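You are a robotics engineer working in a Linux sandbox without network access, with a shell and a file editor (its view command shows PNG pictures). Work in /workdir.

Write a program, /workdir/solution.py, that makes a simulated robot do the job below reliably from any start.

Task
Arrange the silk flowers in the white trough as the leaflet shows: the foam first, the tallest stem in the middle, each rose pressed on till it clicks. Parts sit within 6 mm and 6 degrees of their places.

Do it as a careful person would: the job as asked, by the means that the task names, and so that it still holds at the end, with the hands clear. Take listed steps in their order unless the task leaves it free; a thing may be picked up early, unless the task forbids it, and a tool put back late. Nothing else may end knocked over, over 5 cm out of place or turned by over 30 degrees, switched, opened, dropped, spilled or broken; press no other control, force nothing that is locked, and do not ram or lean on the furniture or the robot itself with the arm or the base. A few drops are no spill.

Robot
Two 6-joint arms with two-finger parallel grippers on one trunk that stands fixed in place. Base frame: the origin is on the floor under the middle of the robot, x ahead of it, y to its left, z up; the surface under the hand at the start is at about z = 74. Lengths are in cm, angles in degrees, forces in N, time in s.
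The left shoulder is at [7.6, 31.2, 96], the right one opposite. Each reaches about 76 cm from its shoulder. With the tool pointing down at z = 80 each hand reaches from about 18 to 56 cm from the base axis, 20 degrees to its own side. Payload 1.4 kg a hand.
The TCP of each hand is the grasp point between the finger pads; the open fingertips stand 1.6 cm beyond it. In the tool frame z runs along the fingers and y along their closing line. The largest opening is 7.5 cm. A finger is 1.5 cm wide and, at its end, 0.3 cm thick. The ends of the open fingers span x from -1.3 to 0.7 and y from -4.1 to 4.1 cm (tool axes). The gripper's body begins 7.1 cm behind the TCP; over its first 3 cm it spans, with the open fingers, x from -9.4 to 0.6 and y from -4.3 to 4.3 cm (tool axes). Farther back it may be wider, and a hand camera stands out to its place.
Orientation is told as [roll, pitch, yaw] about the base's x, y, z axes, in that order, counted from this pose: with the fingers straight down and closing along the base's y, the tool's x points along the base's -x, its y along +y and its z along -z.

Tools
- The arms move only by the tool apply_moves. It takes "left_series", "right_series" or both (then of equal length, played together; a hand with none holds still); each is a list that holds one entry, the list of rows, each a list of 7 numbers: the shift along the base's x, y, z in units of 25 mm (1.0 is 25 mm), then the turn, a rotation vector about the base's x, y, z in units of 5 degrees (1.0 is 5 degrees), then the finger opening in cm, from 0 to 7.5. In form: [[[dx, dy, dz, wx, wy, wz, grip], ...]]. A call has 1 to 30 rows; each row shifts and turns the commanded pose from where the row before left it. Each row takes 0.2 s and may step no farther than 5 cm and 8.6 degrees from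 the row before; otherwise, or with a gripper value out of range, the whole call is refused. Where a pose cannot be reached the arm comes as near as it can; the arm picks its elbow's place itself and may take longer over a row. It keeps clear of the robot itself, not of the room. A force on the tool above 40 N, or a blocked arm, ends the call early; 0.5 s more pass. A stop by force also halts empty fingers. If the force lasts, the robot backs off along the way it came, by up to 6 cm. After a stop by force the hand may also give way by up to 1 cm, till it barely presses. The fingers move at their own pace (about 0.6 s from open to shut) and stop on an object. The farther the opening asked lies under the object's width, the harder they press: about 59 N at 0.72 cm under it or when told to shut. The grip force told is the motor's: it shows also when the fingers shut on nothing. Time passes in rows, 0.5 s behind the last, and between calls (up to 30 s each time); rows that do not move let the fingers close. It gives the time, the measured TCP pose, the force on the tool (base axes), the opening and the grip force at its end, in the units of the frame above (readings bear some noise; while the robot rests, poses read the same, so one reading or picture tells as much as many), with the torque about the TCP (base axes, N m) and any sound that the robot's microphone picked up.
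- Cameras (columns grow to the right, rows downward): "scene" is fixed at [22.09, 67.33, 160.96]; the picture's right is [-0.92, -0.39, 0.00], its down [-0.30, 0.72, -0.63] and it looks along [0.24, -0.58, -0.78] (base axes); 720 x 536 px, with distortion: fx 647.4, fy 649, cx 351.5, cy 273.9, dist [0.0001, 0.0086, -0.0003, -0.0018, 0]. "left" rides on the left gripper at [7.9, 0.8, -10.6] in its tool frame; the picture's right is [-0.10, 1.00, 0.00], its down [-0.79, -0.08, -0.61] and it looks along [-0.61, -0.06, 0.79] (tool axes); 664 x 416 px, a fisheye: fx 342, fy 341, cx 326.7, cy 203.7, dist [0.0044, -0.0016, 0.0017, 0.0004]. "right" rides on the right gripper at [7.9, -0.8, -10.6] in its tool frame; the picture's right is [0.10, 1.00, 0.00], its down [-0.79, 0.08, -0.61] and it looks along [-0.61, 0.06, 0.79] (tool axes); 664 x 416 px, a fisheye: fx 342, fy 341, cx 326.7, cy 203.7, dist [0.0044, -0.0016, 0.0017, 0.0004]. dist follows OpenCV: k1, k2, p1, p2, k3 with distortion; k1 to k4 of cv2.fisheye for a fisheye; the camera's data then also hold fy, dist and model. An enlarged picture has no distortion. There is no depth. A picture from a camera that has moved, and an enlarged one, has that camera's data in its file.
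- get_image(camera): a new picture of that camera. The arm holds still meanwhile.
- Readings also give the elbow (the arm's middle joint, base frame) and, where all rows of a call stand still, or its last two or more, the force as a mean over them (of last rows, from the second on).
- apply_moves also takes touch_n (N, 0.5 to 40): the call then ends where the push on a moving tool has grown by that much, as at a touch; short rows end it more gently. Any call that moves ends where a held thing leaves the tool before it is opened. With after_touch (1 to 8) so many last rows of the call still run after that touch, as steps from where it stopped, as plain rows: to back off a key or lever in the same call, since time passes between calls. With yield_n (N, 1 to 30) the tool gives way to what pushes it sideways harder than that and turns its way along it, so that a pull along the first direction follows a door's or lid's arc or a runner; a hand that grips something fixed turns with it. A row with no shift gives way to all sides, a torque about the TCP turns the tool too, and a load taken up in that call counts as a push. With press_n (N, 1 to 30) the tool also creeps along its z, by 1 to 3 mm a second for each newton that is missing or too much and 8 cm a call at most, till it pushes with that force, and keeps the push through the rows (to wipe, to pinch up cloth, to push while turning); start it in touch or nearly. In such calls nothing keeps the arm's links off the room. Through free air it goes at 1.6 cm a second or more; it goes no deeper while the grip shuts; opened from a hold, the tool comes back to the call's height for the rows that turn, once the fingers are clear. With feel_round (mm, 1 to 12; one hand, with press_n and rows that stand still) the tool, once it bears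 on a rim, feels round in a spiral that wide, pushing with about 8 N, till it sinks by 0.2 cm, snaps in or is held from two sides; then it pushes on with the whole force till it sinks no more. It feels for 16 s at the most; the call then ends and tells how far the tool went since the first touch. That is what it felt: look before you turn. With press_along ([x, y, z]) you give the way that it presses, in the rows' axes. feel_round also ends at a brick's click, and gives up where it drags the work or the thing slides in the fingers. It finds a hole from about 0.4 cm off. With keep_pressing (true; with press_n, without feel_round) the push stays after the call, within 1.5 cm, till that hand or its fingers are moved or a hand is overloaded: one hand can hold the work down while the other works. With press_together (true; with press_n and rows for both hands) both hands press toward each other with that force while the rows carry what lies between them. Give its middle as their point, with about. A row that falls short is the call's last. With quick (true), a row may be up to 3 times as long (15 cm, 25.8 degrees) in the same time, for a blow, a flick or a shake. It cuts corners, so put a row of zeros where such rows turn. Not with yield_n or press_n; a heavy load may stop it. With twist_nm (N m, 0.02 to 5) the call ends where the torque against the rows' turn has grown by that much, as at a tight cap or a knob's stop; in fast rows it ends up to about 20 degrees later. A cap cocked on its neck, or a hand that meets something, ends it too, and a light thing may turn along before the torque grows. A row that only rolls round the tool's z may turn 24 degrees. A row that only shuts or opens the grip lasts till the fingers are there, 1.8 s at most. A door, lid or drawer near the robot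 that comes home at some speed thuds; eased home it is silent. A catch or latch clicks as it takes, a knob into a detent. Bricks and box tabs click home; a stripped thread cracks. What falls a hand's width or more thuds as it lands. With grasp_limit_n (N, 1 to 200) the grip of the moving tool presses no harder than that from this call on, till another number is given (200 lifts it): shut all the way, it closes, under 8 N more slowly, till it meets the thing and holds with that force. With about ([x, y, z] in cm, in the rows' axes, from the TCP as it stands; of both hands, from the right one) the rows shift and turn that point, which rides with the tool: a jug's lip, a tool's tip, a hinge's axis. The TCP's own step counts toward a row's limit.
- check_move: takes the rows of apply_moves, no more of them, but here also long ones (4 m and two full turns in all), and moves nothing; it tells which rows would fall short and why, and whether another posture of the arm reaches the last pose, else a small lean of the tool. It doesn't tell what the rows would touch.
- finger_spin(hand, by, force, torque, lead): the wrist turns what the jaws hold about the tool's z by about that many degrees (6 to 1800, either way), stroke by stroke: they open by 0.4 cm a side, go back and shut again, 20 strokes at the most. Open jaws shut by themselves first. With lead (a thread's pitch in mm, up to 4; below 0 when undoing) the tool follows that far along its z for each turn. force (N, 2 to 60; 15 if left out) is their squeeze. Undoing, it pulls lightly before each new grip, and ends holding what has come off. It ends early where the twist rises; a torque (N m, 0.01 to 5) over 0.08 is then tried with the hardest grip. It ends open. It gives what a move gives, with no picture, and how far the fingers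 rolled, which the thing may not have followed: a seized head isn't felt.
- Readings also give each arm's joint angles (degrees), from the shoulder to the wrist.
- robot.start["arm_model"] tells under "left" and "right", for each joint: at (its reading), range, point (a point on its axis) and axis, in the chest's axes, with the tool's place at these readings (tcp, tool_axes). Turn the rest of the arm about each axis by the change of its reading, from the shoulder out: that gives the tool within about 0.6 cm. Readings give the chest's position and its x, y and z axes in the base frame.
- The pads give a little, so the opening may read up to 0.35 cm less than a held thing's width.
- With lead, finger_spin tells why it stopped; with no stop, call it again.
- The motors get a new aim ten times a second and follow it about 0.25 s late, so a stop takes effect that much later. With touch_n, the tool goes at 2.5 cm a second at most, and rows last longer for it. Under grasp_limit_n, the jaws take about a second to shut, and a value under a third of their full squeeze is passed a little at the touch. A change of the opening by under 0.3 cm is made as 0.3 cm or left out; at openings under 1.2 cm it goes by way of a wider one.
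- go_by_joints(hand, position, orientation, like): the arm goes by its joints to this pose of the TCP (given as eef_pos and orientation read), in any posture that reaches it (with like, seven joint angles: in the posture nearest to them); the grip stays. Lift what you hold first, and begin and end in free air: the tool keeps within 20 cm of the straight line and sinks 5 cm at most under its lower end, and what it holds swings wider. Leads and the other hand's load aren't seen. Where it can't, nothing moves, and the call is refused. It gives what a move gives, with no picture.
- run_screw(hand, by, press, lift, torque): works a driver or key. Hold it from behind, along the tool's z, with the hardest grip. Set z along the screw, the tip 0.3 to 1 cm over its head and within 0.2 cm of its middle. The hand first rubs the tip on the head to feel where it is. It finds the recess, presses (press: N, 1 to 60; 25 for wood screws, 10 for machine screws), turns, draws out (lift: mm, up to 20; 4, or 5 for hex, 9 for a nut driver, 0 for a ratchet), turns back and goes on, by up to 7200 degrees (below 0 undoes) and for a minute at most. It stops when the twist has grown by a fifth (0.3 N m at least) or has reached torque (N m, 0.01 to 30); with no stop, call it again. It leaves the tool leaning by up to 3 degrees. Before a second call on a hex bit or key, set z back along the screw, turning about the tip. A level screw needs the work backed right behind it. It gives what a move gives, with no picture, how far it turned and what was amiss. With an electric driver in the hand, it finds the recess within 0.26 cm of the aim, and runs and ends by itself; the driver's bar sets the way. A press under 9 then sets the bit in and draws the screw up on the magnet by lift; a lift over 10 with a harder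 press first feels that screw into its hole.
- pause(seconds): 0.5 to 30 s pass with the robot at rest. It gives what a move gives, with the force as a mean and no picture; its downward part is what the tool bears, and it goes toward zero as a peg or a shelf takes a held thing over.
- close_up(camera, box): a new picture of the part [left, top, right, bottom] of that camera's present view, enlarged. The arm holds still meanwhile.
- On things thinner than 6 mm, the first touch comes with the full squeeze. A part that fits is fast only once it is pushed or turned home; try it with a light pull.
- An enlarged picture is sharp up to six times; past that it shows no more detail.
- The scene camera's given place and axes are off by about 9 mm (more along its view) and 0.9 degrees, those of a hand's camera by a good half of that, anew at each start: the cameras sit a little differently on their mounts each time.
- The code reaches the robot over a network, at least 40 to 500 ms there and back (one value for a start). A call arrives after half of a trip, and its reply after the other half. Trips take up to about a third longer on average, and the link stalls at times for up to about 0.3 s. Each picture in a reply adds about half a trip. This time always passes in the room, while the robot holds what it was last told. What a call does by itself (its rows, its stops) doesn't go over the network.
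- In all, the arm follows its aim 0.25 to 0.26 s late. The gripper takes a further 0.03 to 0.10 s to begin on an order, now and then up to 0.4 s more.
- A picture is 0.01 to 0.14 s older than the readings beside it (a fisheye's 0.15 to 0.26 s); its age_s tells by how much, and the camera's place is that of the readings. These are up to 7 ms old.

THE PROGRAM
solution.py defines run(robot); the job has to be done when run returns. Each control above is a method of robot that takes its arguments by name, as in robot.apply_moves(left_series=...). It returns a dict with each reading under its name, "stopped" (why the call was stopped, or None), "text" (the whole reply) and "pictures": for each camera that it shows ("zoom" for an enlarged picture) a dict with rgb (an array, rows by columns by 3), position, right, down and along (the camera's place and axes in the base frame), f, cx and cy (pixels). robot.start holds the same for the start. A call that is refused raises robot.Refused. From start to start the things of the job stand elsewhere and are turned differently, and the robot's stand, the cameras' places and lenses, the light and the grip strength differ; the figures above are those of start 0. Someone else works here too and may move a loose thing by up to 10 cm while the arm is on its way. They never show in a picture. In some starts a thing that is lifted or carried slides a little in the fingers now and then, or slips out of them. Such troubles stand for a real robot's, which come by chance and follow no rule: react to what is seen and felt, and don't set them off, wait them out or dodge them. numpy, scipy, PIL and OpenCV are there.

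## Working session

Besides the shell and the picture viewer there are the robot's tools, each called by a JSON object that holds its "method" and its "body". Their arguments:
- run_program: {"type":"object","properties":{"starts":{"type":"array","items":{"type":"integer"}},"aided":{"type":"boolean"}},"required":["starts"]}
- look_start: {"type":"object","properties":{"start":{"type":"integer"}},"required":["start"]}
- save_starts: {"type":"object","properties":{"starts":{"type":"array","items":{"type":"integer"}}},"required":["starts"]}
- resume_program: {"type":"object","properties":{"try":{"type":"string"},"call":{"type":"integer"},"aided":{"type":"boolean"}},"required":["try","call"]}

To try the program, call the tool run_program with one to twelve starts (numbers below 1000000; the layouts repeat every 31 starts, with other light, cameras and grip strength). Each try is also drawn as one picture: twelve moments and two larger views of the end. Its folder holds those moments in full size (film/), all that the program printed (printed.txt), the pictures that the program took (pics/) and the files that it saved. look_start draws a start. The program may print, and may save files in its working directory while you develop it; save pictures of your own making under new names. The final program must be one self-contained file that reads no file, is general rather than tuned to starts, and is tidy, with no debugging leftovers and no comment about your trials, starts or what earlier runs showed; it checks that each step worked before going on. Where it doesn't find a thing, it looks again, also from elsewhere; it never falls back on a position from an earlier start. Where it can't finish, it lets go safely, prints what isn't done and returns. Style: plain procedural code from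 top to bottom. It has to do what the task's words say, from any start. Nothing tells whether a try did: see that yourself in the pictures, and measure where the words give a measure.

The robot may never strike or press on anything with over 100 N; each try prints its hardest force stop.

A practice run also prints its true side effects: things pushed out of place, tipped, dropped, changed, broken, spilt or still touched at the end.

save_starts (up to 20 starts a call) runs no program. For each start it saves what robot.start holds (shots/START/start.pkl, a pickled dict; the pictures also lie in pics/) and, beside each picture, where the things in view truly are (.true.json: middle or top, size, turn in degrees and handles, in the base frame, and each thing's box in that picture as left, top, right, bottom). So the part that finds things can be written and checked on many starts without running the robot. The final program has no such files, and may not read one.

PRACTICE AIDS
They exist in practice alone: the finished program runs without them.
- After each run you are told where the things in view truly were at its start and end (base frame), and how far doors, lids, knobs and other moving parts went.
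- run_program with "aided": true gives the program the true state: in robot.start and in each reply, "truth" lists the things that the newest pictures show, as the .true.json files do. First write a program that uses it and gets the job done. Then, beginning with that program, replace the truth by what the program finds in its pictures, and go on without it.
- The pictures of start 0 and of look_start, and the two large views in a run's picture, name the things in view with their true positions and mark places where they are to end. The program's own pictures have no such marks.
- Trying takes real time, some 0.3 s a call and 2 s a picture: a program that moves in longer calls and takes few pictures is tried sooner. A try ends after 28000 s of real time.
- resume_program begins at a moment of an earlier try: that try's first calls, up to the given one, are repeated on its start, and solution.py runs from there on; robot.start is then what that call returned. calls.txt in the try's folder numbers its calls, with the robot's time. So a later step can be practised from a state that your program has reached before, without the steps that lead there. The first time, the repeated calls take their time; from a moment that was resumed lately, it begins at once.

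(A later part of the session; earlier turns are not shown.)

```bash
cd /workdir; cat src/g_steps.py
```

```text
# ---------------------------------------------------------------- the steps

BACK_OFF = frame((0, 0, -5))
ACROSS = 52  # the widest azimuth from which a rose is set on, so that the other hand has room to watch
SIGHT_LINE = [piece([(7.9, -0.8, -15.6), (7.9, 0.8, -15.6), (2, -0.6, -1), (2, 0.6, -1), (0.6, 0, -2)])]


def make_things():
    """The things of the job, at the places where the search for them begins."""
    trough = make_thing("trough", TROUGH, on_table(49, 4, -90))
    foam = make_thing("foam", FOAM, on_table(37, 1, -90), width=FOAM_WIDTH)
    stem_stand = make_thing("stem stand", STEM_STAND, on_table(50, 37, -90))
    rose_stand = make_thing("rose stand", ROSE_STAND, on_table(50, -29, -90))
    lengths = [("tall stem", 17.9)] + [("medium stem", 14.3)] * 2 + [("short stem", 10.7)] * 2
    shapes = [(name, stem_shape(length), length - 1.5, 1.25) for name, length in lengths]
    shapes += [("leaf sprig", SPRIG, 12.0, 1.9)] * 2
    stems = [make_thing(name, shape, frame((*at, SEAT)), stem_stand, grip, width)
             for (name, shape, grip, width), at in zip(shapes, TUBES)]
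    roses = [make_thing(colour + " rose", rose_shape(colour), frame((*at, SEAT)), rose_stand, 2.7, 3.66)
             for colour, at in zip(("blue", "blue", "white", "white", "pink"), CUPS)]
    return trough, foam, stem_stand, rose_stand, stems, roses


def sort_roses(view, stand, roses):
    """Tells by their colours which rose sits in which cup of the stand."""
    patch = np.array([(x, y, SEAT + 3.2) for x in (-0.9, -0.3, 0.3, 0.9) for y in (-0.9, -0.3, 0.3, 0.9)])
    rgb = sample(view.rgb, project(view, apply(stand.local, [patch + (*at, 0) for at in CUPS])))
    scores = np.array([likeness(rgb, rose.name.split()[0]).mean(1) for rose in roses])
    chosen = linear_sum_assignment(scores, maximize=True)
    print('colours', chosen[1], scores[chosen])  #dbg
    if scores[chosen].min() < 0.25:
        raise Trouble("the colours of the roses are not clear")
    for rose, cup in zip(roses, chosen[1]):
        rose.local = frame((*CUPS[cup], SEAT))


def park(hand):
    """Takes an empty hand out of the way and opens it."""
    rest = tool_pose(hand.base + (26, 0, 106), 0, 35)
    if np.linalg.norm(between(tool(hand), rest)[:3]) > 3:
        travel(hand, rest)
    if hand.grip < 7.5:
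        open_to(hand, 7.5)


def hold(hand, thing, pose):
    """Moves the held thing to a pose close by."""
    goal = pose @ inverse(thing.local)
    if joint_margin(hand, as_read(goal, hand.offset, hand.askew)) < OVERREACH:
        raise Trouble(f"the {hand.name} hand does not reach far enough from this side")
    move(hand, goal, pace=1.0)
    settle(hand, goal, pivot=thing.local[:3, 3])


def lower(hand, thing, pose, step=0.5):
    """Takes the held thing straight down to a pose in short steps, each aimed anew. Tells how far short it stopped."""
    goal = pose @ inverse(thing.local)
    left, behind = tool(hand)[2, 3] - goal[2, 3], 0.0
    while left > 0.1 and behind < 1.2:
        wanted = max(0.0, left - step)
        move(hand, raised(goal, wanted), pace=0.3)
        left = tool(hand)[2, 3] - goal[2, 3]
        behind = max(0.0, behind + left - wanted - 0.05)
    show(hand, 'lower %.2f %.2f' % (left, behind))  #dbg
    return left


def lift(hand, thing, rise):
    """Lifts a gripped thing off its place."""
    thing.origin = thing.on, thing.local, rise
    attach(thing, hand, where(thing))
    move(hand, raised(tool(hand), rise), pace=1.0)


def take_foam(hand, foam, trough):
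    """Lifts the foam by its middle, with a grasp that also reaches the trough."""
    ground = foam.on or foam
    locate(hand, ground)
    grasps = [tool_pose((0, 0, FOAM_HEIGHT + 0.4), 0, tilt) for tilt in range(20, 50, 5)]
    places = [raised(where(thing), z) for thing in (foam, trough) for z in (0, 9)]
    grasp = max(grasps, key=lambda grasp: min(12, *(reach_margin(hand, place @ grasp) for place in places)))
    open_to(hand, 7.5)
    travel(hand, raised(where(foam), 3.5) @ grasp)
    confirm(hand, ground)
    move(hand, raised(where(foam), 2) @ grasp, where(foam) @ grasp, pace=1.0)
    settle(hand, where(foam) @ grasp, 0.15)
    shut(hand, 30)
    if not 2.5 < hand.width < FOAM_WIDTH:
        raise Trouble("the foam is not in the hand")
    lift(hand, foam, 8)


def measure_foam(eye, foam, trough, width, elevation=35):
    """The foam's pose on the trough, as the free hand's camera sees it."""
    shape = [piece(p.points * (1, width / FOAM_WIDTH, 1), p.colour) for p in FOAM]
    points = np.r_[corners(TROUGH[:1], trough.local), corners(FOAM[:1], where(foam))][::7]
    views = [screened(view, eye, foam) for view in stereo(eye, trough, points, (15, 45), elevation, 40)]
    pose, quality = best_fit(views, shape, where(foam), (1.5, 1.5, 1.5, 4, 6, 4), 0.8)
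    print('foam off', pp(inverse(trough.local) @ pose))  #dbg
    if quality < 0.5:
        raise Trouble("the foam is not seen at the trough")
    return inverse(trough.local) @ pose


def put_foam(hand, foam, trough):
    """Lines the held foam up with the trough under the free hand's camera, and lowers it to the trough's floor."""
    eye = hand.other
    travel(hand, raised(trough.local, RIM + 1.5) @ inverse(foam.local))
    correct(hand, trough.local @ measure_foam(eye, foam, trough, hand.width) @ inverse(foam.local))
    aim = 0.0
    for _ in range(10):
        hold(hand, foam, trough.local @ frame((aim, 0, RIM + 0.7)))
        off = measure_foam(eye, foam, trough, hand.width)
        attach(foam, hand, trough.local @ off)
        if abs(off[0, 3] - aim) > 0.15 or abs(off[1, 3]) > 0.4 or np.linalg.norm(turn_of(off)) > 1.5:
            continue
        lower(hand, foam, trough.local @ frame((aim, 0, RIM - 2)))
        off = measure_foam(eye, foam, trough, hand.width)
        attach(foam, hand, trough.local @ off)
        if off[2, 3] + 14.6 * abs(off[2, 0]) < RIM - 1.2:
            break
        aim = np.clip(aim - 0.15 * np.sign(off[2, 0]), -0.3, 0.3)
        move(hand, raised(tool(hand), RIM + 1.5 - off[2, 3]), pace=1.0)
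    else:
        raise Trouble("the foam does not go into the trough")
    lower(hand, foam, raised(trough.local, FLOOR), 0.8)
    open_to(hand, 7.0)
    attach(foam, trough, raised(trough.local, FLOOR))
    move(hand, raised(tool(hand), 6))


def is_down(foam):
    return foam.local[2, 3] + 14.6 * abs(foam.local[2, 0]) < FLOOR + 0.5


def check_foam(eye, foam, trough):
    """Sees that the foam lies flat on the trough's floor. From then on the two are found as one."""
    off = measure_foam(eye, foam, trough, FOAM_WIDTH, 45)
    attach(foam, trough, trough.local @ off)
    if not is_down(foam):
        raise Trouble("the foam is not down in the trough")
    pose = where(foam)
    attach(foam, None, raised(on_table(*pose[:2, 3], heading(pose[:3, 0])), FLOOR))
    foam.doubt = trough.doubt
    attach(trough, foam, trough.local)


def upright(position, azimuth):
    return frame(position, turn((0, 0, azimuth)))


def ease(hand, poses, opening, points):
    """How easily the hand takes up the poses: the least of its clearance (cm) and its reach."""
    body = gripper_shape(opening)
    reach = (min(reach_margin(hand, pose) for pose in poses) - 6) / 10
    return reach if reach < -1.3 else min(reach, 1.5, *(clearance(body, pose, points) for pose in poses))


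def azimuths(hand, foot, grasp, rise, opening, points, widest=180, middle=0):
    """Pairs of merit and azimuth (up to widest either way of middle), the best first: how well the hand gets
    from there at a part with its foot at that point, backs off it, lifts it and sees it on the way in."""
    options = []
    for swing in range(-70, 71, 7):
        azimuth = bearing(hand, foot) + swing
        pose = upright(foot, azimuth) @ grasp
        poses = [pose, pose @ frame((0, 0, -2.5)), pose @ BACK_OFF, raised(pose, rise / 2), raised(pose, rise)]
        if abs(azimuth - middle) <= widest:
            hidden = clearance(SIGHT_LINE, pose, points) < 0.2
            options.append((ease(hand, poses, opening, points) - abs(swing) / 150 - 0.4 * hidden, azimuth))
    return sorted(options, reverse=True)


def plan_grasp(hand, part, goal):
    """The azimuth and the grasp with which to take an upright part, so that its foot can be set down at the goal."""
    points = obstacles(hand, part)
    tilts, widest = ((40, 45, 50, 35, 55), ACROSS) if "rose" in part.name else ((35, 40, 30, 45, 50, 55), 180)
    options = []
    for k, tilt in enumerate(tilts):
        grasp = tool_pose((0, 0, part.grip), 0, tilt)
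        here, azimuth = azimuths(hand, where(part)[:3, 3], grasp, 4.5, part.width + 2, points)[0]
        there, _ = azimuths(hand, goal, grasp, 3.5 if "rose" in part.name else 6.0, part.width + 1, points, widest)[0]
        options.append((min(here, there) + 0.1 * (here + there) - 0.05 * k, azimuth, grasp))
    return max(options, key=lambda option: option[0])[1:]


def on_axis(thing, *heights):
    """Points on the axis of a round thing, at heights above its foot."""
    return apply(where(thing), [(0, 0, z) for z in heights])


def fit_upright(views, eye, thing, guess, slack):
    """Fits a round thing in a hand's views; slack is sideways (cm), lengthways (cm) and lean (degrees)."""
    views = [screened(view, eye, thing) for view in views]
    side, length, lean = slack
    slack = (side, side, length, lean, lean, 0.01)
    return best_fit(views, whole(thing, eye.things), guess, slack, pivot=(0, 0, thing.grip))


def take_part(hand, part, goal):
    """Draws a stem, sprig or rose out of its stand."""
    stand = part.on
    locate(hand, stand)
    azimuth, grasp = plan_grasp(hand, part, goal)
    attach(part, stand, upright(where(part)[:3, 3], azimuth))
    open_to(hand, part.width + 2)
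    travel(hand, where(part) @ grasp @ BACK_OFF)
    if not ("stem" in part.name and sight_stem(hand, part, on_axis(part, part.grip + 1.5, part.grip - 5))):
        confirm(hand, stand)
    move(hand, where(part) @ grasp @ frame((0, 0, -3)), where(part) @ grasp, pace=1.0)
    settle(hand, where(part) @ grasp, 0.15)
    shut(hand, 200)
    show(hand, 'shut')  #dbg
    if abs(hand.width - part.width) > 0.45:
        let_go(hand, part)
        raise Trouble(f"the {part.name} is not in the hand")
    lift(hand, part, 4.8)


def carry(hand, part, goal, hover, rise, widest=180):
    """Takes a held part to the point hover, upright and turned so that it can be set down with its foot at the goal."""
    options = azimuths(hand, goal, inverse(part.local), rise, part.width + 1, obstacles(hand), widest)
    good = [azimuth for merit, azimuth in options if merit > options[0][0] - 0.7]
    travel(hand, *(upright(hover, azimuth) @ inverse(part.local) for azimuth in good))


def back_off(hand, points):
    """Draws the open hand up or back in short steps, whichever way keeps it farthest from the points."""
    start = tool(hand)
    back = -towards(facing(start))
    ways = [unit(UP * up + back * (1 - up)) for up in (0.5, 0.7, 1.0, 0.35, 0.2)]
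    way = max(ways, key=lambda way: min(ease(hand, [frame(way * cm) @ start], hand.width, points) - 0.2 * min(cm, 4)
                                        for cm in range(1, 7)))
    print('back off', way, [round(float(ease(hand, [frame(way * cm) @ start], hand.width, points)), 1) for cm in range(7)])  #dbg
    for cm in (1.2, 3, 6):
        move(hand, frame(way * cm) @ start, pace=1.0)
        print('    backed', between(frame(way * cm) @ start, tool(hand)))  #dbg


def let_go(hand, part):
    """Opens as far as the neighbours of a part allow, and backs off it."""
    points, pose = obstacles(hand, part), tool(hand)
    gap = max((0.5, 0.75, 1.0), key=lambda gap: min(gap, clearance(gripper_shape(part.width + 2 * gap), pose, points)))
    open_to(hand, part.width + 2 * gap)
    back_off(hand, points)


def view_stems(eye, stems, foam, *heights):
    """Two views of stems at the foam, from a height above their feet up to their heads."""
    places = [apply(inverse(foam.local), where(stem)[:3, 3])[0] for stem in stems]
    points = [apply(foam.local, [(x, 0, FOAM_HEIGHT) for x in HOLES if min(abs(x - place) for place in places) < 8])]
    points += [on_axis(stem, *heights, stem.grip + 1) for stem in stems]
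    others = [t for t in eye.things if rides_on(t, foam) and t.grip and not any(rides_on(t, stem) for stem in stems)]
    square = heading(foam.local[:3, 1])
    return stereo(eye, foam, np.vstack(points), (square - 25 * eye.side, square - 60 * eye.side), 28, 34, others)


def measure_stem(hand, stem, foam, mouth, slack):
    """Finds the held stem at a hole's mouth with the free hand's camera. Gives its foot's offset from the mouth,
    its lean and whether it was seen well. The stem may have swung between the pads."""
    views = view_stems(hand.other, [stem], foam, 0, 3, 6)
    pose, quality = fit_upright(views, hand.other, stem, where(stem), (slack, 1.0, 4))
    for swing in (-9, 9, -18, 18):
        if quality < 0.6:
            guess = turn_about(tool(hand)[:3, 3], tool(hand)[:3, 1] * swing) @ where(stem)
            swung = fit_upright(views, hand.other, stem, guess, (1.2, 1.0, 4))
            pose, quality = swung if swung[1] > max(0.5, quality + 0.15) else (pose, quality)
    if quality < 0.35:
        raise Trouble(f"the {stem.name} is not seen over the foam")
    swing = turn_of(pose @ inverse(where(stem))) @ tool(hand)[:3, 1]
    stem.local = frame(rotation=turn((0, swing, 0))) @ stem.local
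    correct(hand, pose @ inverse(stem.local))
    print('stem off', pose[:3, 3] - apply(foam.local, mouth), turn_between(pose[:3, 2], UP))  #dbg
    return pose[:3, 3] - apply(foam.local, mouth), turn_between(pose[:3, 2], UP), quality > 0.5


def put_stem(hand, stem, foam, hole, depth):
    """Sets a stem or sprig into a hole of the foam and lets go of it at that depth."""
    mouth = (hole, 0, FOAM_HEIGHT)
    hover = apply(foam.local, np.add(mouth, (1.5 * np.sign(hole), 0, 2.5)))
    carry(hand, stem, apply(foam.local, mouth) - UP * depth, hover, depth + 2.5)
    seen = False
    for k in range(6):
        off, lean, seen = measure_stem(hand, stem, foam, mouth, 0.6 if seen else 1.2)
        straight = turn(lean) @ where(stem)[:3, :3]
        hold(hand, stem, frame(apply(foam.local, mouth) + UP * 0.6, straight))
        if k and seen and np.linalg.norm(off[:2]) < 0.25 and np.linalg.norm(lean) < 1.5:
            break
    else:
        raise Trouble(f"the {stem.name} does not line up with its hole")
    if lower(hand, stem, frame(apply(foam.local, mouth) - UP * depth, straight), 0.7) > 0.6:
        raise Trouble(f"the {stem.name} does not go into its hole")
    attach(stem, foam, frame(apply(foam.local, mouth) - UP * DEPTH, straight))
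    let_go(hand, stem)


def check_stems(eye, stems, foam):
    """Notes how stems or sprigs stand in the foam. A sprig's plain shaft tells its place and lean only."""
    views = view_stems(eye, stems, foam, 4, 7)
    for stem in stems:
        pose, quality = fit_upright(views, eye, stem, where(stem), (0.5, 0.7 if "stem" in stem.name else 0.01, 3))
        print('in foam', stem.name, pp(inverse(foam.local) @ pose), 'q %.2f' % quality)  #dbg
        if quality < 0.5:
            raise Trouble(f"the {stem.name} is not seen in the foam")
        attach(stem, foam, pose)


def stray(stem, height):
    """How far, along the foam's axes, a point of a stem is from where it would be upright in the nearest hole."""
    point = apply(stem.local, (0, 0, height))
    return point - (min(HOLES, key=lambda x: abs(x - point[0])), 0, FOAM_HEIGHT - DEPTH + height)


def is_planted(stem, foam):
    return stem.on is foam and np.linalg.norm(stray(stem, 0)[:2]) < 0.5 and stray(stem, 0)[2] < 0.55


def droop(stem):
    """How far sideways a stem's lean takes its rose."""
    return np.linalg.norm(stray(stem, stem.grip + 2.6)[:2])


def measure_rose(hand, rose, stem):
    """Finds the held rose against the stem below it, where the lines of sight from both hands meet.
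    Gives its offset from its seat and whether it was seen well."""
    points = np.r_[on_axis(stem, stem.grip - 4, stem.grip), on_axis(rose, 0, 3)]
    grasp, lines, seen = rose.local, [], True
    for eye in (hand, hand.other):
        view = sight_stem(eye, stem, points)
        if view is None:
            raise Trouble(f"the {stem.name} is not seen under the {rose.name}")
        pose, quality = best_fit([screened(view, eye, rose)], SOCKET, tool(hand) @ grasp,
                                 (0.7, 0.7, 0.7, 7, 7, 0.01), pivot=(0, 0, 0.6))
        if quality < 0.4:
            raise Trouble(f"the {rose.name} is not seen over its stem")
        grasp, seen = inverse(tool(hand)) @ pose, seen and quality > 0.55
        lines.append((pose[:3, 3], unit(pose[:3, 3] - view.pose[:3, 3])))
    points, ways = np.array(lines).transpose(1, 0, 2)
    if abs((points[0] - points[1]) @ unit(np.cross(*ways))) > 0.6:
        raise Trouble(f"the two views of the {rose.name} disagree")
    aside = [np.eye(3) - 0.98 * np.outer(way, way) for way in ways]
    foot = np.linalg.solve(sum(aside), sum(a @ point for a, point in zip(aside, points)))
    attach(rose, hand, frame(foot, pose[:3, :3]))
    print('rose off', pp(frame(-seat_of(stem)) @ where(rose)), 'gap', lines[0][0] - foot, lines[1][0] - foot)  #dbg
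    return foot - seat_of(stem), seen


def seat_of(stem):
    """Where the foot of a rose is when it is home on a stem."""
    return on_axis(stem, stem.grip + 0.6)[0]


def press(hand):
    """Presses straight down till a click is heard, then eases off. The soft joints yield outward and
    upward under the load, so the command leads the other way. Tells whether it clicked."""
    start = tool(hand)
    ahead = towards(bearing(hand, start[:3, 3]))
    lead = np.r_[-0.3 * ahead - 0.5 * UP, 0.85 * np.cross(UP, ahead)]
    for _ in range(40):
        drift = between(tool(hand), start) * (1, 1, 0, 1, 1, 1)
        lead += 0.15 * drift
        stopped = play(hand, rows_of(lead + 0.6 * drift, 0.4) + [np.zeros(6)] * 2)
        clicked = any(word in str(hand.reply.get("heard")) for word in ("snap", "click"))
        if clicked or stopped or hand.reply[hand.name + "_force"][2] > 32 or np.linalg.norm(drift[:2]) > 0.8:
            break
    show(hand, 'pressed %s %s %s %s' % (clicked, _, lead, between(start, tool(hand))))  #dbg
    for _ in range(30):
        drift = between(tool(hand), start)
        if drift[2] < 0.45 and hand.reply[hand.name + "_force"][2] < 4:
            break
        play(hand, rows_of(drift * (0.8, 0.8, 0, 0.8, 0.8, 0.8) - 2 * lead, 0.5) + [np.zeros(6)] * 2)
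    show(hand, 'eased %s %s' % (_, between(start, tool(hand))))  #dbg
    return clicked


def put_rose(hand, rose, stem, foam):
    """Lines the held rose up with a stem's pin under both cameras, and presses it on till it clicks."""
    eye = hand.other
    carry(hand, rose, seat_of(stem), seat_of(stem) + UP * 3.4, 3.5, ACROSS)
    azimuth = facing(tool(hand))
    points = np.r_[on_axis(stem, stem.grip - 3, stem.grip - 1, stem.grip), on_axis(rose, 0, 0.5)]
    others = [t for t in hand.things if rides_on(t, foam) and t.grip and t is not stem]
    print('az', azimuth)  #dbg
    look_from(eye, points, max(azimuth - 65, -ACROSS), 12, 33, others, azimuth)
    confirm(eye, foam, needed=False)
    for k in range(8):
        off, _ = measure_rose(hand, rose, stem)
        straight = turn(turn_between(where(rose)[:3, 2], where(stem)[:3, 2])) @ where(rose)[:3, :3]
        hold(hand, rose, frame(seat_of(stem) + UP * 1.3, straight))
        if k and np.linalg.norm(off[:2]) < 0.2:
            lower(hand, rose, frame(seat_of(stem) + UP * 0.4, straight), 0.35)
            off, seen = measure_rose(hand, rose, stem)
            if seen and off[2] < 0.65 and np.linalg.norm(off[:2]) < 0.25:
                break
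            move(hand, raised(tool(hand), 1.5), pace=0.5)
    else:
        raise Trouble(f"the {rose.name} does not go on its pin")
    park(eye)
    if not press(hand):
        raise Trouble(f"the {rose.name} does not click")
    attach(rose, stem, frame(seat_of(stem), where(stem)[:3, :3]))
    stand_up(hand, rose, stem, foam)


def stand_up(hand, rose, stem, foam):
    """Swings a gripped rose about its stem's hole until the stem stands upright, and lets go of it there."""
    for _ in range(4):
        check_stems(hand.other, [stem], foam)
        if droop(stem) < 0.13:
            break
        swing = np.cross(foam.local[:3, :3] @ stray(stem, stem.grip + 2.6), UP) / (stem.grip + 2.6 - DEPTH / 2)
        settle(hand, turn_about(on_axis(stem, DEPTH / 2)[0], np.degrees(swing)) @ tool(hand), 0.05)
    let_go(hand, rose)


def straighten(hand, rose, stem, foam):
    """Takes hold of a rose on a leaning stem, if there is room for that, and stands it up."""
    points, square, options = obstacles(hand, stem), heading(foam.local[:3, 1]), []
    for tilt in (45, 50, 55, 60, 65, 70):
        grasp = tool_pose((0, 0, rose.grip), 0, tilt)
        merit, azimuth = azimuths(hand, seat_of(stem), grasp, 0, rose.width + 1.5, points, 58, square)[0]
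        options.append((merit, where(rose) @ upright((0, 0, 0), azimuth - heading(where(rose)[:3, 0])) @ grasp))
    merit, goal = max(options, key=lambda option: option[0])
    print('straighten', hand.name, rose.name, merit)  #dbg
    if merit < -0.2:
        return
    park(hand.other)
    open_to(hand, rose.width + 1.5)
    travel(hand, goal @ BACK_OFF)
    if not sight_stem(hand, stem, on_axis(stem, stem.grip - 4, stem.grip + 3)):
        raise Trouble(f"the {stem.name} is not where it was")
    move(hand, goal @ frame((0, 0, -3)), goal, pace=1.0)
    settle(hand, goal, 0.1)
    shut(hand, 5)
    stand_up(hand, rose, stem, foam)
    check_stems(hand.other, [stem], foam)
```

```bash
cd /workdir; cat src/d_motion.py src/e_world.py
```

```text
# ---------------------------------------------------------------- the arms

OVERREACH = -7  # the joint margin under which an arm is stretched too far to be steered


class Trouble(Exception):
    """A step did not work."""


def read_pose(reading, name):
    rotation = Rotation.from_euler("xyz", reading[name + "_orientation"], degrees=True).as_matrix()
    return frame(reading[name + "_eef_pos"], rotation @ np.diag([-1.0, 1.0, -1.0]))


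def camera_pose(picture):
    axes = np.array([picture["right"], picture["down"], picture["along"]]).T
    return frame(picture["position"], Rotation.from_matrix(axes).as_matrix())


def make_hand(robot, name, things):
    """A hand's state. offset and askew take its read pose to its true one; mount is its camera in
    the tool frame; whim is how many degrees it varies its lookouts, so that a new try differs from the last."""
    picture = robot.start["pictures"][name]
    read = read_pose(robot.start, name)
    grey = np.median(picture["rgb"][-20:-4, 230:430].reshape(-1, 3), 0)
    mount = inverse(read) @ camera_pose(picture)
    return SimpleNamespace(robot=robot, name=name, side=1 if name == "left" else -1, reply=robot.start, read=read,
                           base=np.array(robot.start["arm_model"][name]["point"][0]) * (1, 1, 0),
                           grip=7.5, width=robot.start[name + "_width"], offset=np.zeros(3), askew=np.eye(3),
                           told_mount=mount, mount=mount, white=np.float32(grey / grey[1]), lens=picture,
                           errors=[], things=things, other=None, whim=0.0)


def tool(hand):
    """Where the tool truly is, as far as that is known."""
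    return frame(hand.read[:3, 3] + hand.offset, hand.read[:3, :3] @ hand.askew)


def correct(hand, pose):
    """Takes note of where the tool truly is."""
    hand.offset, hand.askew = pose[:3, 3] - hand.read[:3, 3], hand.read[:3, :3].T @ pose[:3, :3]
    hand.errors.append((pose, hand.offset, hand.askew))


def recall(hand, goal):
    """The errors (offset, askew) that the arm last showed in the posture nearest to a pose."""
    if not hand.errors:
        return hand.offset, hand.askew
    poses = np.array([pose for pose, _, _ in hand.errors])
    unlike = np.linalg.norm((poses - goal)[:, :3] * (13.5, 13.5, 13.5, 1), axis=(1, 2))
    return hand.errors[np.argmin(unlike - 0.1 * np.arange(len(poses)))][1:]


def bearing(hand, point):
    """The azimuth from the arm's base to a point."""
    return heading(point - hand.base)


def as_read(pose, offset, askew):
    """What an arm with these errors reads when its tool is at a pose."""
    return frame(pose[:3, 3] - offset, pose[:3, :3] @ askew.T)


def reach_margin(hand, pose):
    return joint_margin(hand, as_read(pose, *recall(hand, pose)))


def joint_margin(hand, pose):
    """About how many degrees the joints keep from their ends, and the elbow from nearly straight, at a read pose."""
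    wrist = apply(pose, (-4.4, 0, -16.6))
    plane = turn((0, 0, bearing(hand, wrist)))
    axes, (radial, _, height) = plane.T @ pose[:3, :3], (wrist - hand.base) @ plane
    yaw, pitch = np.arcsin(np.clip(axes[1, 2], -1, 1)), np.arctan2(-axes[2, 2], axes[0, 2])
    roll = np.arctan2(-axes[1, 0], axes[1, 1])
    ahead, above = radial - 2 - 7.4 * np.cos(pitch), height - 96 + 7.4 * np.sin(pitch)
    span, upper, fore = np.hypot(ahead, above), 26.4, 25.2
    if span >= upper + fore:
        return 10 * (upper + fore - span) - 25
    bend = np.degrees(np.arccos((span ** 2 - upper ** 2 - fore ** 2) / (2 * upper * fore)))
    spread = np.arccos((span ** 2 + upper ** 2 - fore ** 2) / (2 * span * upper))
    shoulder = np.degrees(np.arctan2(ahead, above) - spread)
    elbow = bend + 13.8
    wrist_pitch = np.degrees(pitch) + 90 - shoulder - elbow
    return min(bend - 25, 172 - elbow, shoulder + 85, 86 - abs(wrist_pitch), 80 - np.degrees(abs(yaw)),
               115 - np.degrees(abs(roll)))


def note(hand, reply):
    for h in (hand, hand.other):
        h.reply, h.read, h.width = reply, read_pose(reply, h.name), reply[h.name + "_width"]


def series(hand, rows):
    """Rows of shift (cm) and turn (degrees) in the robot's units."""
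    return {hand.name + "_series": [[[*map(float, row / (2.5, 2.5, 2.5, 5, 5, 5)), float(hand.grip)] for row in rows]]}


def objection(hand, legs):
    """Why the arm cannot make the shifts and turns (its limits, the robot itself); None if it can."""
    text = hand.robot.check_move(**series(hand, legs))["text"]
    return text if "fall short" in text else None


def play(hand, rows, **options):
    """Plays rows of shift and turn. Tells why the arm stopped early, if it did."""
    for k in range(0, len(rows), 30):
        note(hand, hand.robot.apply_moves(**series(hand, rows[k:k + 30]), **options))
        if hand.reply["stopped"]:
            return hand.reply["stopped"]
    return None


def between(start, end):
    """The shift and turn from one pose to another."""
    return np.r_[end[:3, 3] - start[:3, 3], turn_of(end @ inverse(start))]


def rows_of(step, pace):
    """Rows that make a shift and turn, pace cm at a time."""
    count = int(max(np.linalg.norm(step[:3]) / pace, np.linalg.norm(step[3:]) / min(2.5 * pace, 8)) + 1)
    return [step / count] * count


def drive(hand, legs, pace=3.0):
    """Makes shifts and turns in free air, one after the other."""
    stopped = play(hand, [row for leg in legs for row in rows_of(leg, pace)] + [np.zeros(6)])
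    if stopped:
        raise Trouble(f"the {hand.name} hand was stopped on its way ({stopped})")


def move(hand, *poses, pace=3.0):
    """Moves through free air by way of the poses."""
    drive(hand, [between(a, b) for a, b in zip((tool(hand), *poses), poses)], pace)


def settle(hand, pose, within=0.08, pivot=(0, 0, 0)):
    """Works off what the soft joints fall short of a pose, as measured at a point of the tool frame."""
    for _ in range(6):
        now = tool(hand)
        gap = np.linalg.norm(apply(pose, pivot) - apply(now, pivot))
        if gap < within and np.linalg.norm(turn_of(pose @ inverse(now))) < 0.8:
            break
        move(hand, pose, pace=1.0)


def open_to(hand, opening):
    hand.grip = opening
    play(hand, [np.zeros(6)] * 3)


def shut(hand, force):
    """Closes the fingers, with that force at most, till they come to rest."""
    hand.grip = 0
    for _ in range(5):
        before = hand.width
        play(hand, [np.zeros(6)] * 4, grasp_limit_n=force)
        if abs(hand.width - before) < 0.05:
            break


def raised(pose, cm):
    return frame(UP * cm) @ pose


# ---------------------------------------------------------------- the things and the room between them

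def cloud_of(shape, pitch):
    """Points about pitch cm apart on the edges of a shape."""
    ends = np.vstack([p.points[p.edges[:, :2]] for p in shape])
    cloud = np.vstack([np.linspace(a, b, int(np.linalg.norm(b - a) / pitch) + 2) for a, b in ends])
    return cloud[np.unique(np.round(cloud * 1.5 / pitch), axis=0, return_index=True)[1]]


def make_thing(name, shape, local, on=None, grip=0.0, width=0.0):
    """A thing at the pose local on another thing, in a hand, or (on is None) in the base frame.
    grip is the height at which it is held, width how wide it is there; origin tells where it was taken from."""
    return SimpleNamespace(name=name, shape=shape, cloud=cloud_of(shape, 0.6), local=local, on=on, doubt=None,
                           grip=grip, width=width, origin=None)


def where(thing):
    """The pose of a thing or a hand in the base frame."""
    if thing is None:
        return np.eye(4)
    return tool(thing) if hasattr(thing, "robot") else where(thing.on) @ thing.local


def attach(thing, on, pose):
    thing.on, thing.local = on, inverse(where(on)) @ pose


def rides_on(thing, carrier):
    return thing is carrier or (getattr(thing, "on", None) is not None and rides_on(thing.on, carrier))


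def held(thing):
    return hasattr(thing.on, "robot")


def whole(thing, things, sought=None):
    """A thing's shape with all that rides on it; that only hides parts of it, but for the rider named sought."""
    shape = list(thing.shape)
    for part in things:
        if part.on is thing:
            shape += placed(part.local, whole(part, things), plain=part.name != sought)
    return shape


def arm_shape(hand):
    """The hand with its wrist and forearm, where they are."""
    wrist, elbow = apply(tool(hand), (-4.4, 0, -16.6)), np.array(hand.reply[hand.name + "_elbow"])
    ball = 5.0 * unit(np.array([(x, y, z) for x in (-1, 0, 1) for y in (-1, 0, 1) for z in (-1, 0, 1) if x or y or z]))
    return placed(tool(hand), gripper_shape(hand.width)) + [piece(np.r_[wrist + ball, elbow + ball])]


def obstacles(hand, *ignored):
    """Points on everything that a hand has to keep clear of: the things, the other arm and its own shoulder."""
    clouds = [apply(where(t), t.cloud) for t in hand.things
              if not any(rides_on(t, carrier) for carrier in (hand, *ignored))]
    shoulder = lathe([(3.5, 80), (3.5, 101)], at=hand.base[:2], sides=10)
    return np.vstack(clouds + [cloud_of(arm_shape(hand.other) + [shoulder], 1.5)])


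def clearance(shape, pose, points):
    """How far a shape at a pose keeps from the points and the table, at least."""
    points = apply(inverse(pose), points)
    least = min(5.0, corners(shape, pose)[:, 2].min() - TABLE)
    for p in shape:
        near = points[np.all((points > p.points.min(0) - least) & (points < p.points.max(0) + least), 1)]
        if len(near):
            least = min(least, (near @ p.planes[:, :3].T + p.planes[:, 3]).max(1).min())
    return least


def loaded(hand):
    """The hand's shape with what it holds."""
    return gripper_shape(hand.width) + [p for t in hand.things if t.on is hand for p in placed(t.local, t.shape)]


def path(start, end):
    poses = [start]
    for row in rows_of(between(start, end), 2.0):
        poses.append(frame(poses[-1][:3, 3] + row[:3], turn(row[3:]) @ poses[-1][:3, :3]))
    return poses


def clear_of(hand, pose, height, back, unwind):
    """A pose taken up to a height, back towards the arm's base, and by a share round to the arm's own direction."""
    azimuth = bearing(hand, pose[:3, 3])
    swing = (azimuth - facing(pose) + 180) % 360 - 180
    shift = UP * max(0, height - pose[2, 3]) - back * towards(azimuth)
    return frame(pose[:3, 3] + shift, turn(UP * swing * unwind) @ pose[:3, :3])


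def route_to(hand, goal):
    """Three shifts and turns that take the hand to a goal, over or round whatever stands in between; or None.
    The second allows for the errors that the arm shows at the goal."""
    start, body, points = tool(hand), loaded(hand), obstacles(hand)
    errors = recall(hand, goal)
    wanted = min(3.0, clearance(body, start, points) - 0.2, clearance(body, goal, points) - 0.2)
    supple = np.clip(min(joint_margin(hand, hand.read), reach_margin(hand, goal)) - 1, 0, 8)
    ways = [(rise, back, unwind) for rise in (0, 3, 6, 10, 15, 20, 26) for back in (0, 7, 14) for unwind in (0, 0.6)]
    ways = sorted(ways, key=lambda way: way[0] + 0.6 * way[1] + 12 * way[2]) + [(0, -7, 0), (6, -7, 0)]

    def routes():
        tight = []
        for rise, back, unwind in ways:
            a, b = (clear_of(hand, p, min(start[2, 3], goal[2, 3]) + rise, back, unwind) for p in (start, goal))
            across = as_read(a, hand.offset, hand.askew), as_read(b, *errors)
            legs = [between(start, a), between(*across), between(b, goal)]
            merit = min(joint_margin(hand, p) - supple for p in path(*across)) / 5
            if merit > -2:
                merit = min(merit, min(clearance(body, p, points) for p in path(a, b)) - 2.5,
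                            min(clearance(body, p, points) for p in path(start, a) + path(b, goal)) - wanted)
            if merit >= 0:
                yield legs
            elif merit > -2:
                tight.append((merit, legs))
        print('   tight routes', sorted(float(round(t[0], 1)) for t in tight)[::-1][:4])  #dbg
        yield from (legs for _, legs in sorted(tight, key=lambda route: -route[0]))

    for legs in routes() if reach_margin(hand, goal) > OVERREACH else ():
        why = objection(hand, legs)
        if why is None:
            return legs
        if "(row 3" in why and "no clear posture" in why:
            break
    return None


def follow(hand, route, goal):
    """Drives along a route and sees that it has led to the goal."""
    hand.offset, hand.askew = recall(hand, goal)
    drive(hand, route)
    short = np.linalg.norm(tool(hand)[:3, 3] - goal[:3, 3])
    if short > 4:
        raise Trouble(f"the {hand.name} hand does not get to where it should")
    if short > 1.2:
        move(hand, goal)


def travel(hand, *goals):
    """Moves through free air to the first of the poses to which there is a way."""
    for goal in goals:
        route = route_to(hand, goal)
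        if route:
            return follow(hand, route, goal)
    raise Trouble(f"the {hand.name} hand finds no free way")
```

```bash
cd /workdir; cat src/f_look.py src/h_run.py
```

```text
# ---------------------------------------------------------------- looking

def view_of(picture, pose, white):
    return SimpleNamespace(rgb=picture["rgb"].astype(np.float32) / white, pose=pose, f=picture["f"],
                           fy=picture.get("fy", picture["f"]), cx=picture["cx"], cy=picture["cy"],
                           dist=picture.get("dist"), model=picture.get("model"), cover=[])


def white_of(rgb, rough):
    """The colour that white has in a picture: that of its brightest parts among those near a rough estimate."""
    pixels = rgb[::3, ::3].reshape(-1, 3) + 1.0
    tints = pixels / pixels[:, 1:2]
    pale = (np.abs(np.log(tints / rough)).max(1) < 0.2) & (pixels.max(1) < 250)
    if pale.mean() < 0.05:
        return rough
    return np.float32(np.median(tints[pale & (pixels[:, 1] >= np.percentile(pixels[pale, 1], 80))], 0) * (1, 1, 1.02))


def snap(hand, points=None, margin=18):
    """A picture from a hand's camera: the whole view, or enlarged round the points."""
    if points is None:
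        picture = hand.robot.get_image(camera=hand.name)["pictures"][hand.name]
        hand.white = white_of(picture["rgb"], hand.white)
    else:
        lens = view_of(hand.lens, tool(hand) @ hand.mount, hand.white)
        size = np.array(lens.rgb.shape[1::-1])
        pixels = np.clip(project(lens, np.asarray(points)), 0, size)
        half = np.clip((pixels.max(0) - pixels.min(0)).max() / 2 + margin, 45, 207)
        middle = np.clip((pixels.max(0) + pixels.min(0)) / 2, half, size - half)
        window = [int(c) for c in (*(middle - half), *(middle + half))]
        picture = hand.robot.close_up(camera=hand.name, box=window)["pictures"]["zoom"]
    hand.read = camera_pose(picture) @ inverse(hand.told_mount)
    return view_of(picture, tool(hand) @ hand.mount, hand.white)


def screened(view, hand, thing):
    """The view, with everything noted that may hide parts of the thing; for None, only the hands with their loads."""
    view.cover = placed(view.pose @ inverse(hand.mount), gripper_shape(hand.width))
    view.cover += arm_shape(hand.other)
    view.cover += [p for t in hand.things if (held(t) if thing is None else not rides_on(t, thing))
                   for p in placed(where(t), t.shape, plain=True)]
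    return view


def calibrate(hand):
    """Finds how the camera sits on the hand, from the open fingertips against the far background."""
    tips = fingertips_shape(hand.width)
    best = (0, None)
    for azimuth, tilt in ((15, 62), (35, 70), (0, 75)):
        move(hand, tool_pose(hand.base + (30, 0, 104), hand.side * azimuth, tilt))
        view = snap(hand, corners([p for p in tips if p.colour], tool(hand)), 35)
        for nearer in (0, 1, -1, 2, -2):
            guess = frame(nearer * unit(view.pose[:3, 3] - tool(hand)[:3, 3])) @ tool(hand)
            pose, quality = best_fit([view], tips, guess, (1, 1, 1, 0.1, 0.1, 3), 0.9)
            best = max(best, (quality, inverse(pose) @ view.pose), key=lambda b: b[0])
        if best[0] > 0.8:
            break
    if best[0] < 0.6:
        raise Trouble(f"the {hand.name} camera does not show the fingertips")
    hand.mount = best[1]


def anchor(hand, view, thing, pose):
    """A thing that stands on the table was seen at a pose. Shares the difference out between the
    thing's place and the hand's errors (a Kalman step), so that the hand and its view agree with it."""
    relative = inverse(tool(hand)) @ pose
    tcp, seen = hand.read[:3, 3], hand.read @ relative
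    seen = turn_about(tcp, turn_between(seen[:3, 2], UP)) @ seen
    lever = np.r_[np.radians(np.cross(UP, seen[:3, 3] - tcp)[:2]), 1]
    noise = 3.0 ** 2 * np.outer(lever, lever) + np.diag([0.8, 0.8, 0.5]) ** 2
    state = np.r_[thing.local[:2, 3], heading(thing.local[:3, 0])]
    news = np.r_[seen[:2, 3], heading(seen[:3, 0])] - state
    news[2] = (news[2] + 180) % 360 - 180
    print('   anchor', hand.name, thing.name, news, 'none' if thing.doubt is None else round(news @ np.linalg.solve(thing.doubt + noise, news), 1))  #dbg
    if thing.doubt is None or news @ np.linalg.solve(thing.doubt + noise, news) > 16:
        thing.doubt = np.eye(3) * 1e4
    gain = thing.doubt @ np.linalg.inv(thing.doubt + noise)
    thing.doubt = thing.doubt - gain @ thing.doubt
    x, y, yaw = state + gain @ news
    thing.local = frame((x, y, thing.local[2, 3]), turn((0, 0, yaw)))
    correct(hand, thing.local @ inverse(relative))
    view.pose = tool(hand) @ hand.mount


def sight(hand, thing, reach=6.0, swing=15.0):
    """Looks for a thing on the table from where the hand is. Gives the view, or None if it isn't seen."""
    shape, slack = whole(thing, hand.things, "trough"), (2, 2, 2, 5, 5, 5)
    view = screened(snap(hand), hand, thing)
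    pose, quality = best_fit([view], shape, thing.local, slack, tries=0)
    if quality < 0.85:
        guess, _ = search(view, shape, thing.local, reach, swing)
        elsewhere = best_fit([view], shape, guess, slack, 0.8)
        if elsewhere[1] > quality + 0.06:
            pose, quality = elsewhere
    expected = np.linalg.norm(pose[:3, 3] - thing.local[:3, 3]) < 1.2
    if quality < (0.58 if expected else 0.7) or np.linalg.norm(turn_between(pose[:3, 2], UP)) > 12:
        return None
    anchor(hand, view, thing, pose)
    return view


def confirm(hand, thing, needed=True):
    """Sees from where the hand is that a thing on the table still stands in its place.
    Unless that is needed, it is let pass if too little of the thing is in view."""
    place = thing.local[:3, 3]
    seen = sight(hand, thing, 12)
    if (needed and not seen) or np.linalg.norm(thing.local[:3, 3] - place) > 2.5:
        raise Trouble(f"the {thing.name} is not where it was")


def sight_stem(hand, stem, points):
    """An enlarged view of the points, with the hand anchored on a standing stem's head; None if that isn't seen."""
    view = screened(snap(hand, points, 30), hand, None)
    head = stem.shape + [lathe([(1, -1), (1, stem.grip - 5)], sides=6)]
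    head += [p for t in hand.things if t is not stem and not held(t)
             for p in placed(inverse(where(stem)) @ where(t), t.shape, plain=True)]
    pose, quality = best_fit([view], head, where(stem), (1, 1, 1, 1.5, 1.5, 0.01), 0.9, (0, 0, stem.grip))
    if quality < 0.6:
        return None
    view.pose = where(stem) @ inverse(pose) @ view.pose
    correct(hand, view.pose @ inverse(hand.mount))
    return view


def close_look(hand, thing, points, margin=18):
    """An enlarged view of the points, with the hand anchored on a thing in it; None if that isn't seen."""
    view = screened(snap(hand, points, margin), hand, thing)
    pose, quality = best_fit([view], whole(thing, hand.things), thing.local, (1, 1, 1, 2, 2, 2), 0.85)
    if quality < 0.65:
        return None
    anchor(hand, view, thing, pose)
    return view


def view_pose(hand, point, azimuth, elevation, distance):
    """The tool pose from which the camera sees a point, well clear of the fingertips."""
    pose = tool_pose((0, 0, 0), azimuth, 68.4 - elevation)
    sight_line = towards(azimuth) * np.cos(np.radians(elevation)) - UP * np.sin(np.radians(elevation))
    return frame(point - sight_line * distance - apply(pose, hand.told_mount[:3, 3])) @ pose


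def look_from(hand, points, azimuth, elevation, distance, screens=(), unlike=None):
    """Takes the hand to a free pose near the wished one from which its camera sees the points, past the
    things in screens and from well aside of the azimuth unlike. Gives the azimuth that it looks in."""
    middle = (points.max(0) + points.min(0)) / 2
    body, near = loaded(hand), obstacles(hand)
    other = arm_shape(hand.other) + [p for t in screens for p in placed(where(t), t.shape)]
    lens = view_of(hand.lens, np.eye(4), hand.white)
    azimuth, elevation = (azimuth, elevation) + RANDOM.uniform(-1, 1, 2) * hand.whim
    queue = sorted((abs(a) / 8 + abs(e) / 8 + abs(d) / 4, False, azimuth + a, elevation + e, distance + d)
                   for a in range(-40, 41, 8) for e in (0, -8, 8, 16, -16) for d in (0, 4, -4, 8, 13, 18))
    barred = []
    while queue and len(barred) < 10:
        cost, weighed, *wish = heapq.heappop(queue)
        pose = view_pose(hand, middle, *wish)
        if not weighed:
            aside = unlike is None or abs(wish[0] - unlike) > 22
            if aside and reach_margin(hand, pose) > 5 and clearance(body, pose, near) > 4:
                lens.pose = pose @ hand.mount
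                seen = in_picture(lens, project(lens, points), 15)
                seen &= ~blocked(other + placed(pose, body), lens.pose[:3, 3], points)
                heapq.heappush(queue, (cost + 12 * (1 - seen.mean()), True, *wish))
        elif all(np.linalg.norm(pose[:3, 3] - place) > 4.5 for place in barred):
            route = route_to(hand, pose)
            if route:
                print('   look', hand.name, np.round(wish), 'cost %.1f' % cost, len(barred))  #dbg
                follow(hand, route, pose)
                return wish[0]
            barred.append(pose[:3, 3])
    raise Trouble(f"the {hand.name} hand finds no place to look from")


def locate(hand, thing):
    """Finds a thing on the table near its last known place, from one lookout after another.
    Where it stands well away from that place, a second look has to bear that out."""
    lookouts = (0, 50, 37, 9), (0, 60, 42, 15), (25, 55, 40, 15), (-25, 55, 40, 15), (0, 50, 36, 15)
    for swing, elevation, distance, reach in lookouts:
        place = thing.local[:3, 3]
        look_from(hand, apply(thing.local, thing.cloud[::20]), bearing(hand, place) + swing, elevation, distance)
        view = sight(hand, thing, reach, 37.5)
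        if view and np.linalg.norm(thing.local[:3, 3] - place) < 3:
            return view
    raise Trouble(f"the {thing.name} is not to be seen")


def stereo(hand, ground, points, sides, elevation, distance, screens=()):
    """Enlarged views of the points from two sides (azimuths), placed by the thing ground.
    The hand starts at the nearer lookout."""
    local = apply(inverse(ground.local), points)
    views, taken = [], None
    for azimuth in sorted(sides, key=lambda a: abs(a - facing(tool(hand)))):
        taken = look_from(hand, apply(ground.local, local), azimuth, elevation, distance, screens, taken)
        view = close_look(hand, ground, apply(ground.local, local))
        if view is None:
            confirm(hand, ground)
            view = close_look(hand, ground, apply(ground.local, local))
        if view is None:
            raise Trouble(f"the {ground.name} is not seen well enough")
        views.append((view, inverse(ground.local) @ view.pose))
    for view, relative in views:
        view.pose = ground.local @ relative
    return [view for view, _ in views]


# ---------------------------------------------------------------- the job

def load_of(hand):
    return next((t for t in hand.things if t.on is hand), None)


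def note_loss(hand):
    """If the fingers have shut on nothing, their load has slipped out; it is then sought where it was taken from."""
    load = load_of(hand)
    if load and hand.width < 0.3:
        print(f"The {load.name} has slipped out of the hand.")
        load.on, load.local, _ = load.origin


def put_back(hand):
    """Returns what a hand holds to the place that it was taken from, and lets go of it there."""
    load = load_of(hand)
    if load is None:
        return
    on, local, rise = load.origin
    place = where(on) @ local
    travel(hand, raised(place, rise) @ inverse(load.local))
    hold(hand, load, raised(place, rise - 1.5))
    lower(hand, load, place)
    load.on, load.local = on, local
    let_go(hand, load)


def withdraw(hand):
    """Takes a hand away from the work: up with what it holds, or else open, back and out of the way."""
    note_loss(hand)
    points = obstacles(hand)
    if load_of(hand):
        for _ in range(8):
            above = raised(tool(hand), 1.0)
            if clearance(loaded(hand), tool(hand), points) > 1.5 or reach_margin(hand, above) < OVERREACH:
                break
            move(hand, above, pace=1.0)
        return
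    if clearance(loaded(hand), tool(hand), points) < 1.5:
        open_to(hand, min(7.5, max(hand.grip, hand.width + 1.5)))
        back_off(hand, points)
    park(hand)


def attempt(hands, step, *arguments):
    """Does a step, beginning anew after any trouble. Tells whether it got done."""
    for k in range(6):
        try:
            for hand in hands:
                hand.whim = min(6.0 * k, 18.0)
                if k:
                    withdraw(hand)
            step(*arguments)
            return True
        except (Trouble, hands[0].robot.Refused) as trouble:
            print(f"Trouble: {trouble}.")
    return False


def survey(left, right, stem_stand, rose_stand, roses):
    """Finds how the cameras sit, where the two stands are and which rose is which."""
    for hand, stand in ((left, stem_stand), (right, rose_stand)):
        calibrate(hand)
        view = locate(hand, stand)
    sort_roses(view, rose_stand, roses)


def set_foam(hand, foam, trough):
    """Puts the foam into the trough, or does what is left of that."""
    if foam.on is None:
        locate(hand, foam)
        park(hand)
    locate(hand.other, trough)
    park(hand.other)
    if not held(foam) and not (foam.on is trough and is_down(foam)):
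        take_foam(hand, foam, trough)
    if held(foam):
        put_foam(hand, foam, trough)
    check_foam(hand.other, foam, trough)


def set_stem(hand, stem, foam, hole):
    """Takes a stem or sprig to its hole and sees that it is down in it."""
    depth = DEPTH - 0.15 if "stem" in stem.name else 1.6
    if hand.whim:
        locate(hand.other, foam)
    if stem.on is foam:
        check_stems(hand.other, [stem], foam)
    park(hand.other)
    if not held(stem) and not is_planted(stem, foam):
        take_part(hand, stem, apply(foam.local, (hole, 0, FOAM_HEIGHT - depth)))
    if held(stem):
        put_stem(hand, stem, foam, hole, depth)
    check_stems(hand.other, [stem], foam)
    if not is_planted(stem, foam):
        raise Trouble(f"the {stem.name} is not down in its hole")


def set_rose(hand, rose, stem, foam):
    """Takes a rose to its stem, presses it on and notes how the stem stands then."""
    if hand.whim:
        locate(hand.other, foam)
    park(hand.other)
    if rose.on is not stem and not held(rose):
        take_part(hand, rose, seat_of(stem))
    if held(rose):
        put_rose(hand, rose, stem, foam)
    check_stems(hand.other, [stem], foam)


def look_over(left, right, stems, roses, foam):
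    """Sees that all stems are down in their holes, and stands up those that have come to lean."""
    limit = 0.35
    for rounds_left in (4, 3, 2, 1, 0):
        park(left)
        check_stems(right, stems, foam)
        leaning = [rose for rose in roses if droop(rose.on) > limit]
        if not leaning or not rounds_left:
            break
        for rose in leaning:
            hand = left if rose.on.local[0, 3] < -2 else right
            park(hand)
            straighten(hand, rose, rose.on, foam)
        limit += 0.035
    if not all(is_planted(stem, foam) for stem in stems) or max(droop(rose.on) for rose in roses) > 0.6:
        raise Trouble("not all stems stand as they should")


def plan(left, right, trough, foam, stem_stand, rose_stand, stems, roses):
    """The steps in the leaflet's order: what each is about, its function and its arguments."""
    holes = (0, 4.6, -4.6, 9.2, -9.2, 13.2, -13.2)
    planting = [(stem.name, set_stem, left, stem, foam, hole) for stem, hole in zip(stems, holes)]
    pressing = [(rose.name, set_rose, right, rose, stems[k], foam) for rose, k in zip(roses, (3, 4, 1, 2, 0))]
    looking = ("check of the roses", look_over, left, right, stems[:5], roses, foam)
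    return [("first look", survey, left, right, stem_stand, rose_stand, roses), ("foam", set_foam, left, foam, trough),
            *planting[:5], *pressing, looking, *planting[5:], looking]


def run(robot):
    trough, foam, stem_stand, rose_stand, stems, roses = made = make_things()
    things = [trough, foam, stem_stand, rose_stand, *stems, *roses]
    left, right = hands = make_hand(robot, "left", things), make_hand(robot, "right", things)
    left.other, right.other = right, left
    steps = plan(left, right, *made)
    while steps and attempt(hands, *steps[0][1:]):
        steps.pop(0)
    for hand in sorted(hands, key=lambda hand: load_of(hand) is not None):
        for step in (withdraw, put_back, withdraw):
            attempt([hand], step, hand)
    if steps:
        print("Not done: " + ", ".join(step[0] for step in steps) + ".")
    else:
        print("The flowers are arranged.")
```

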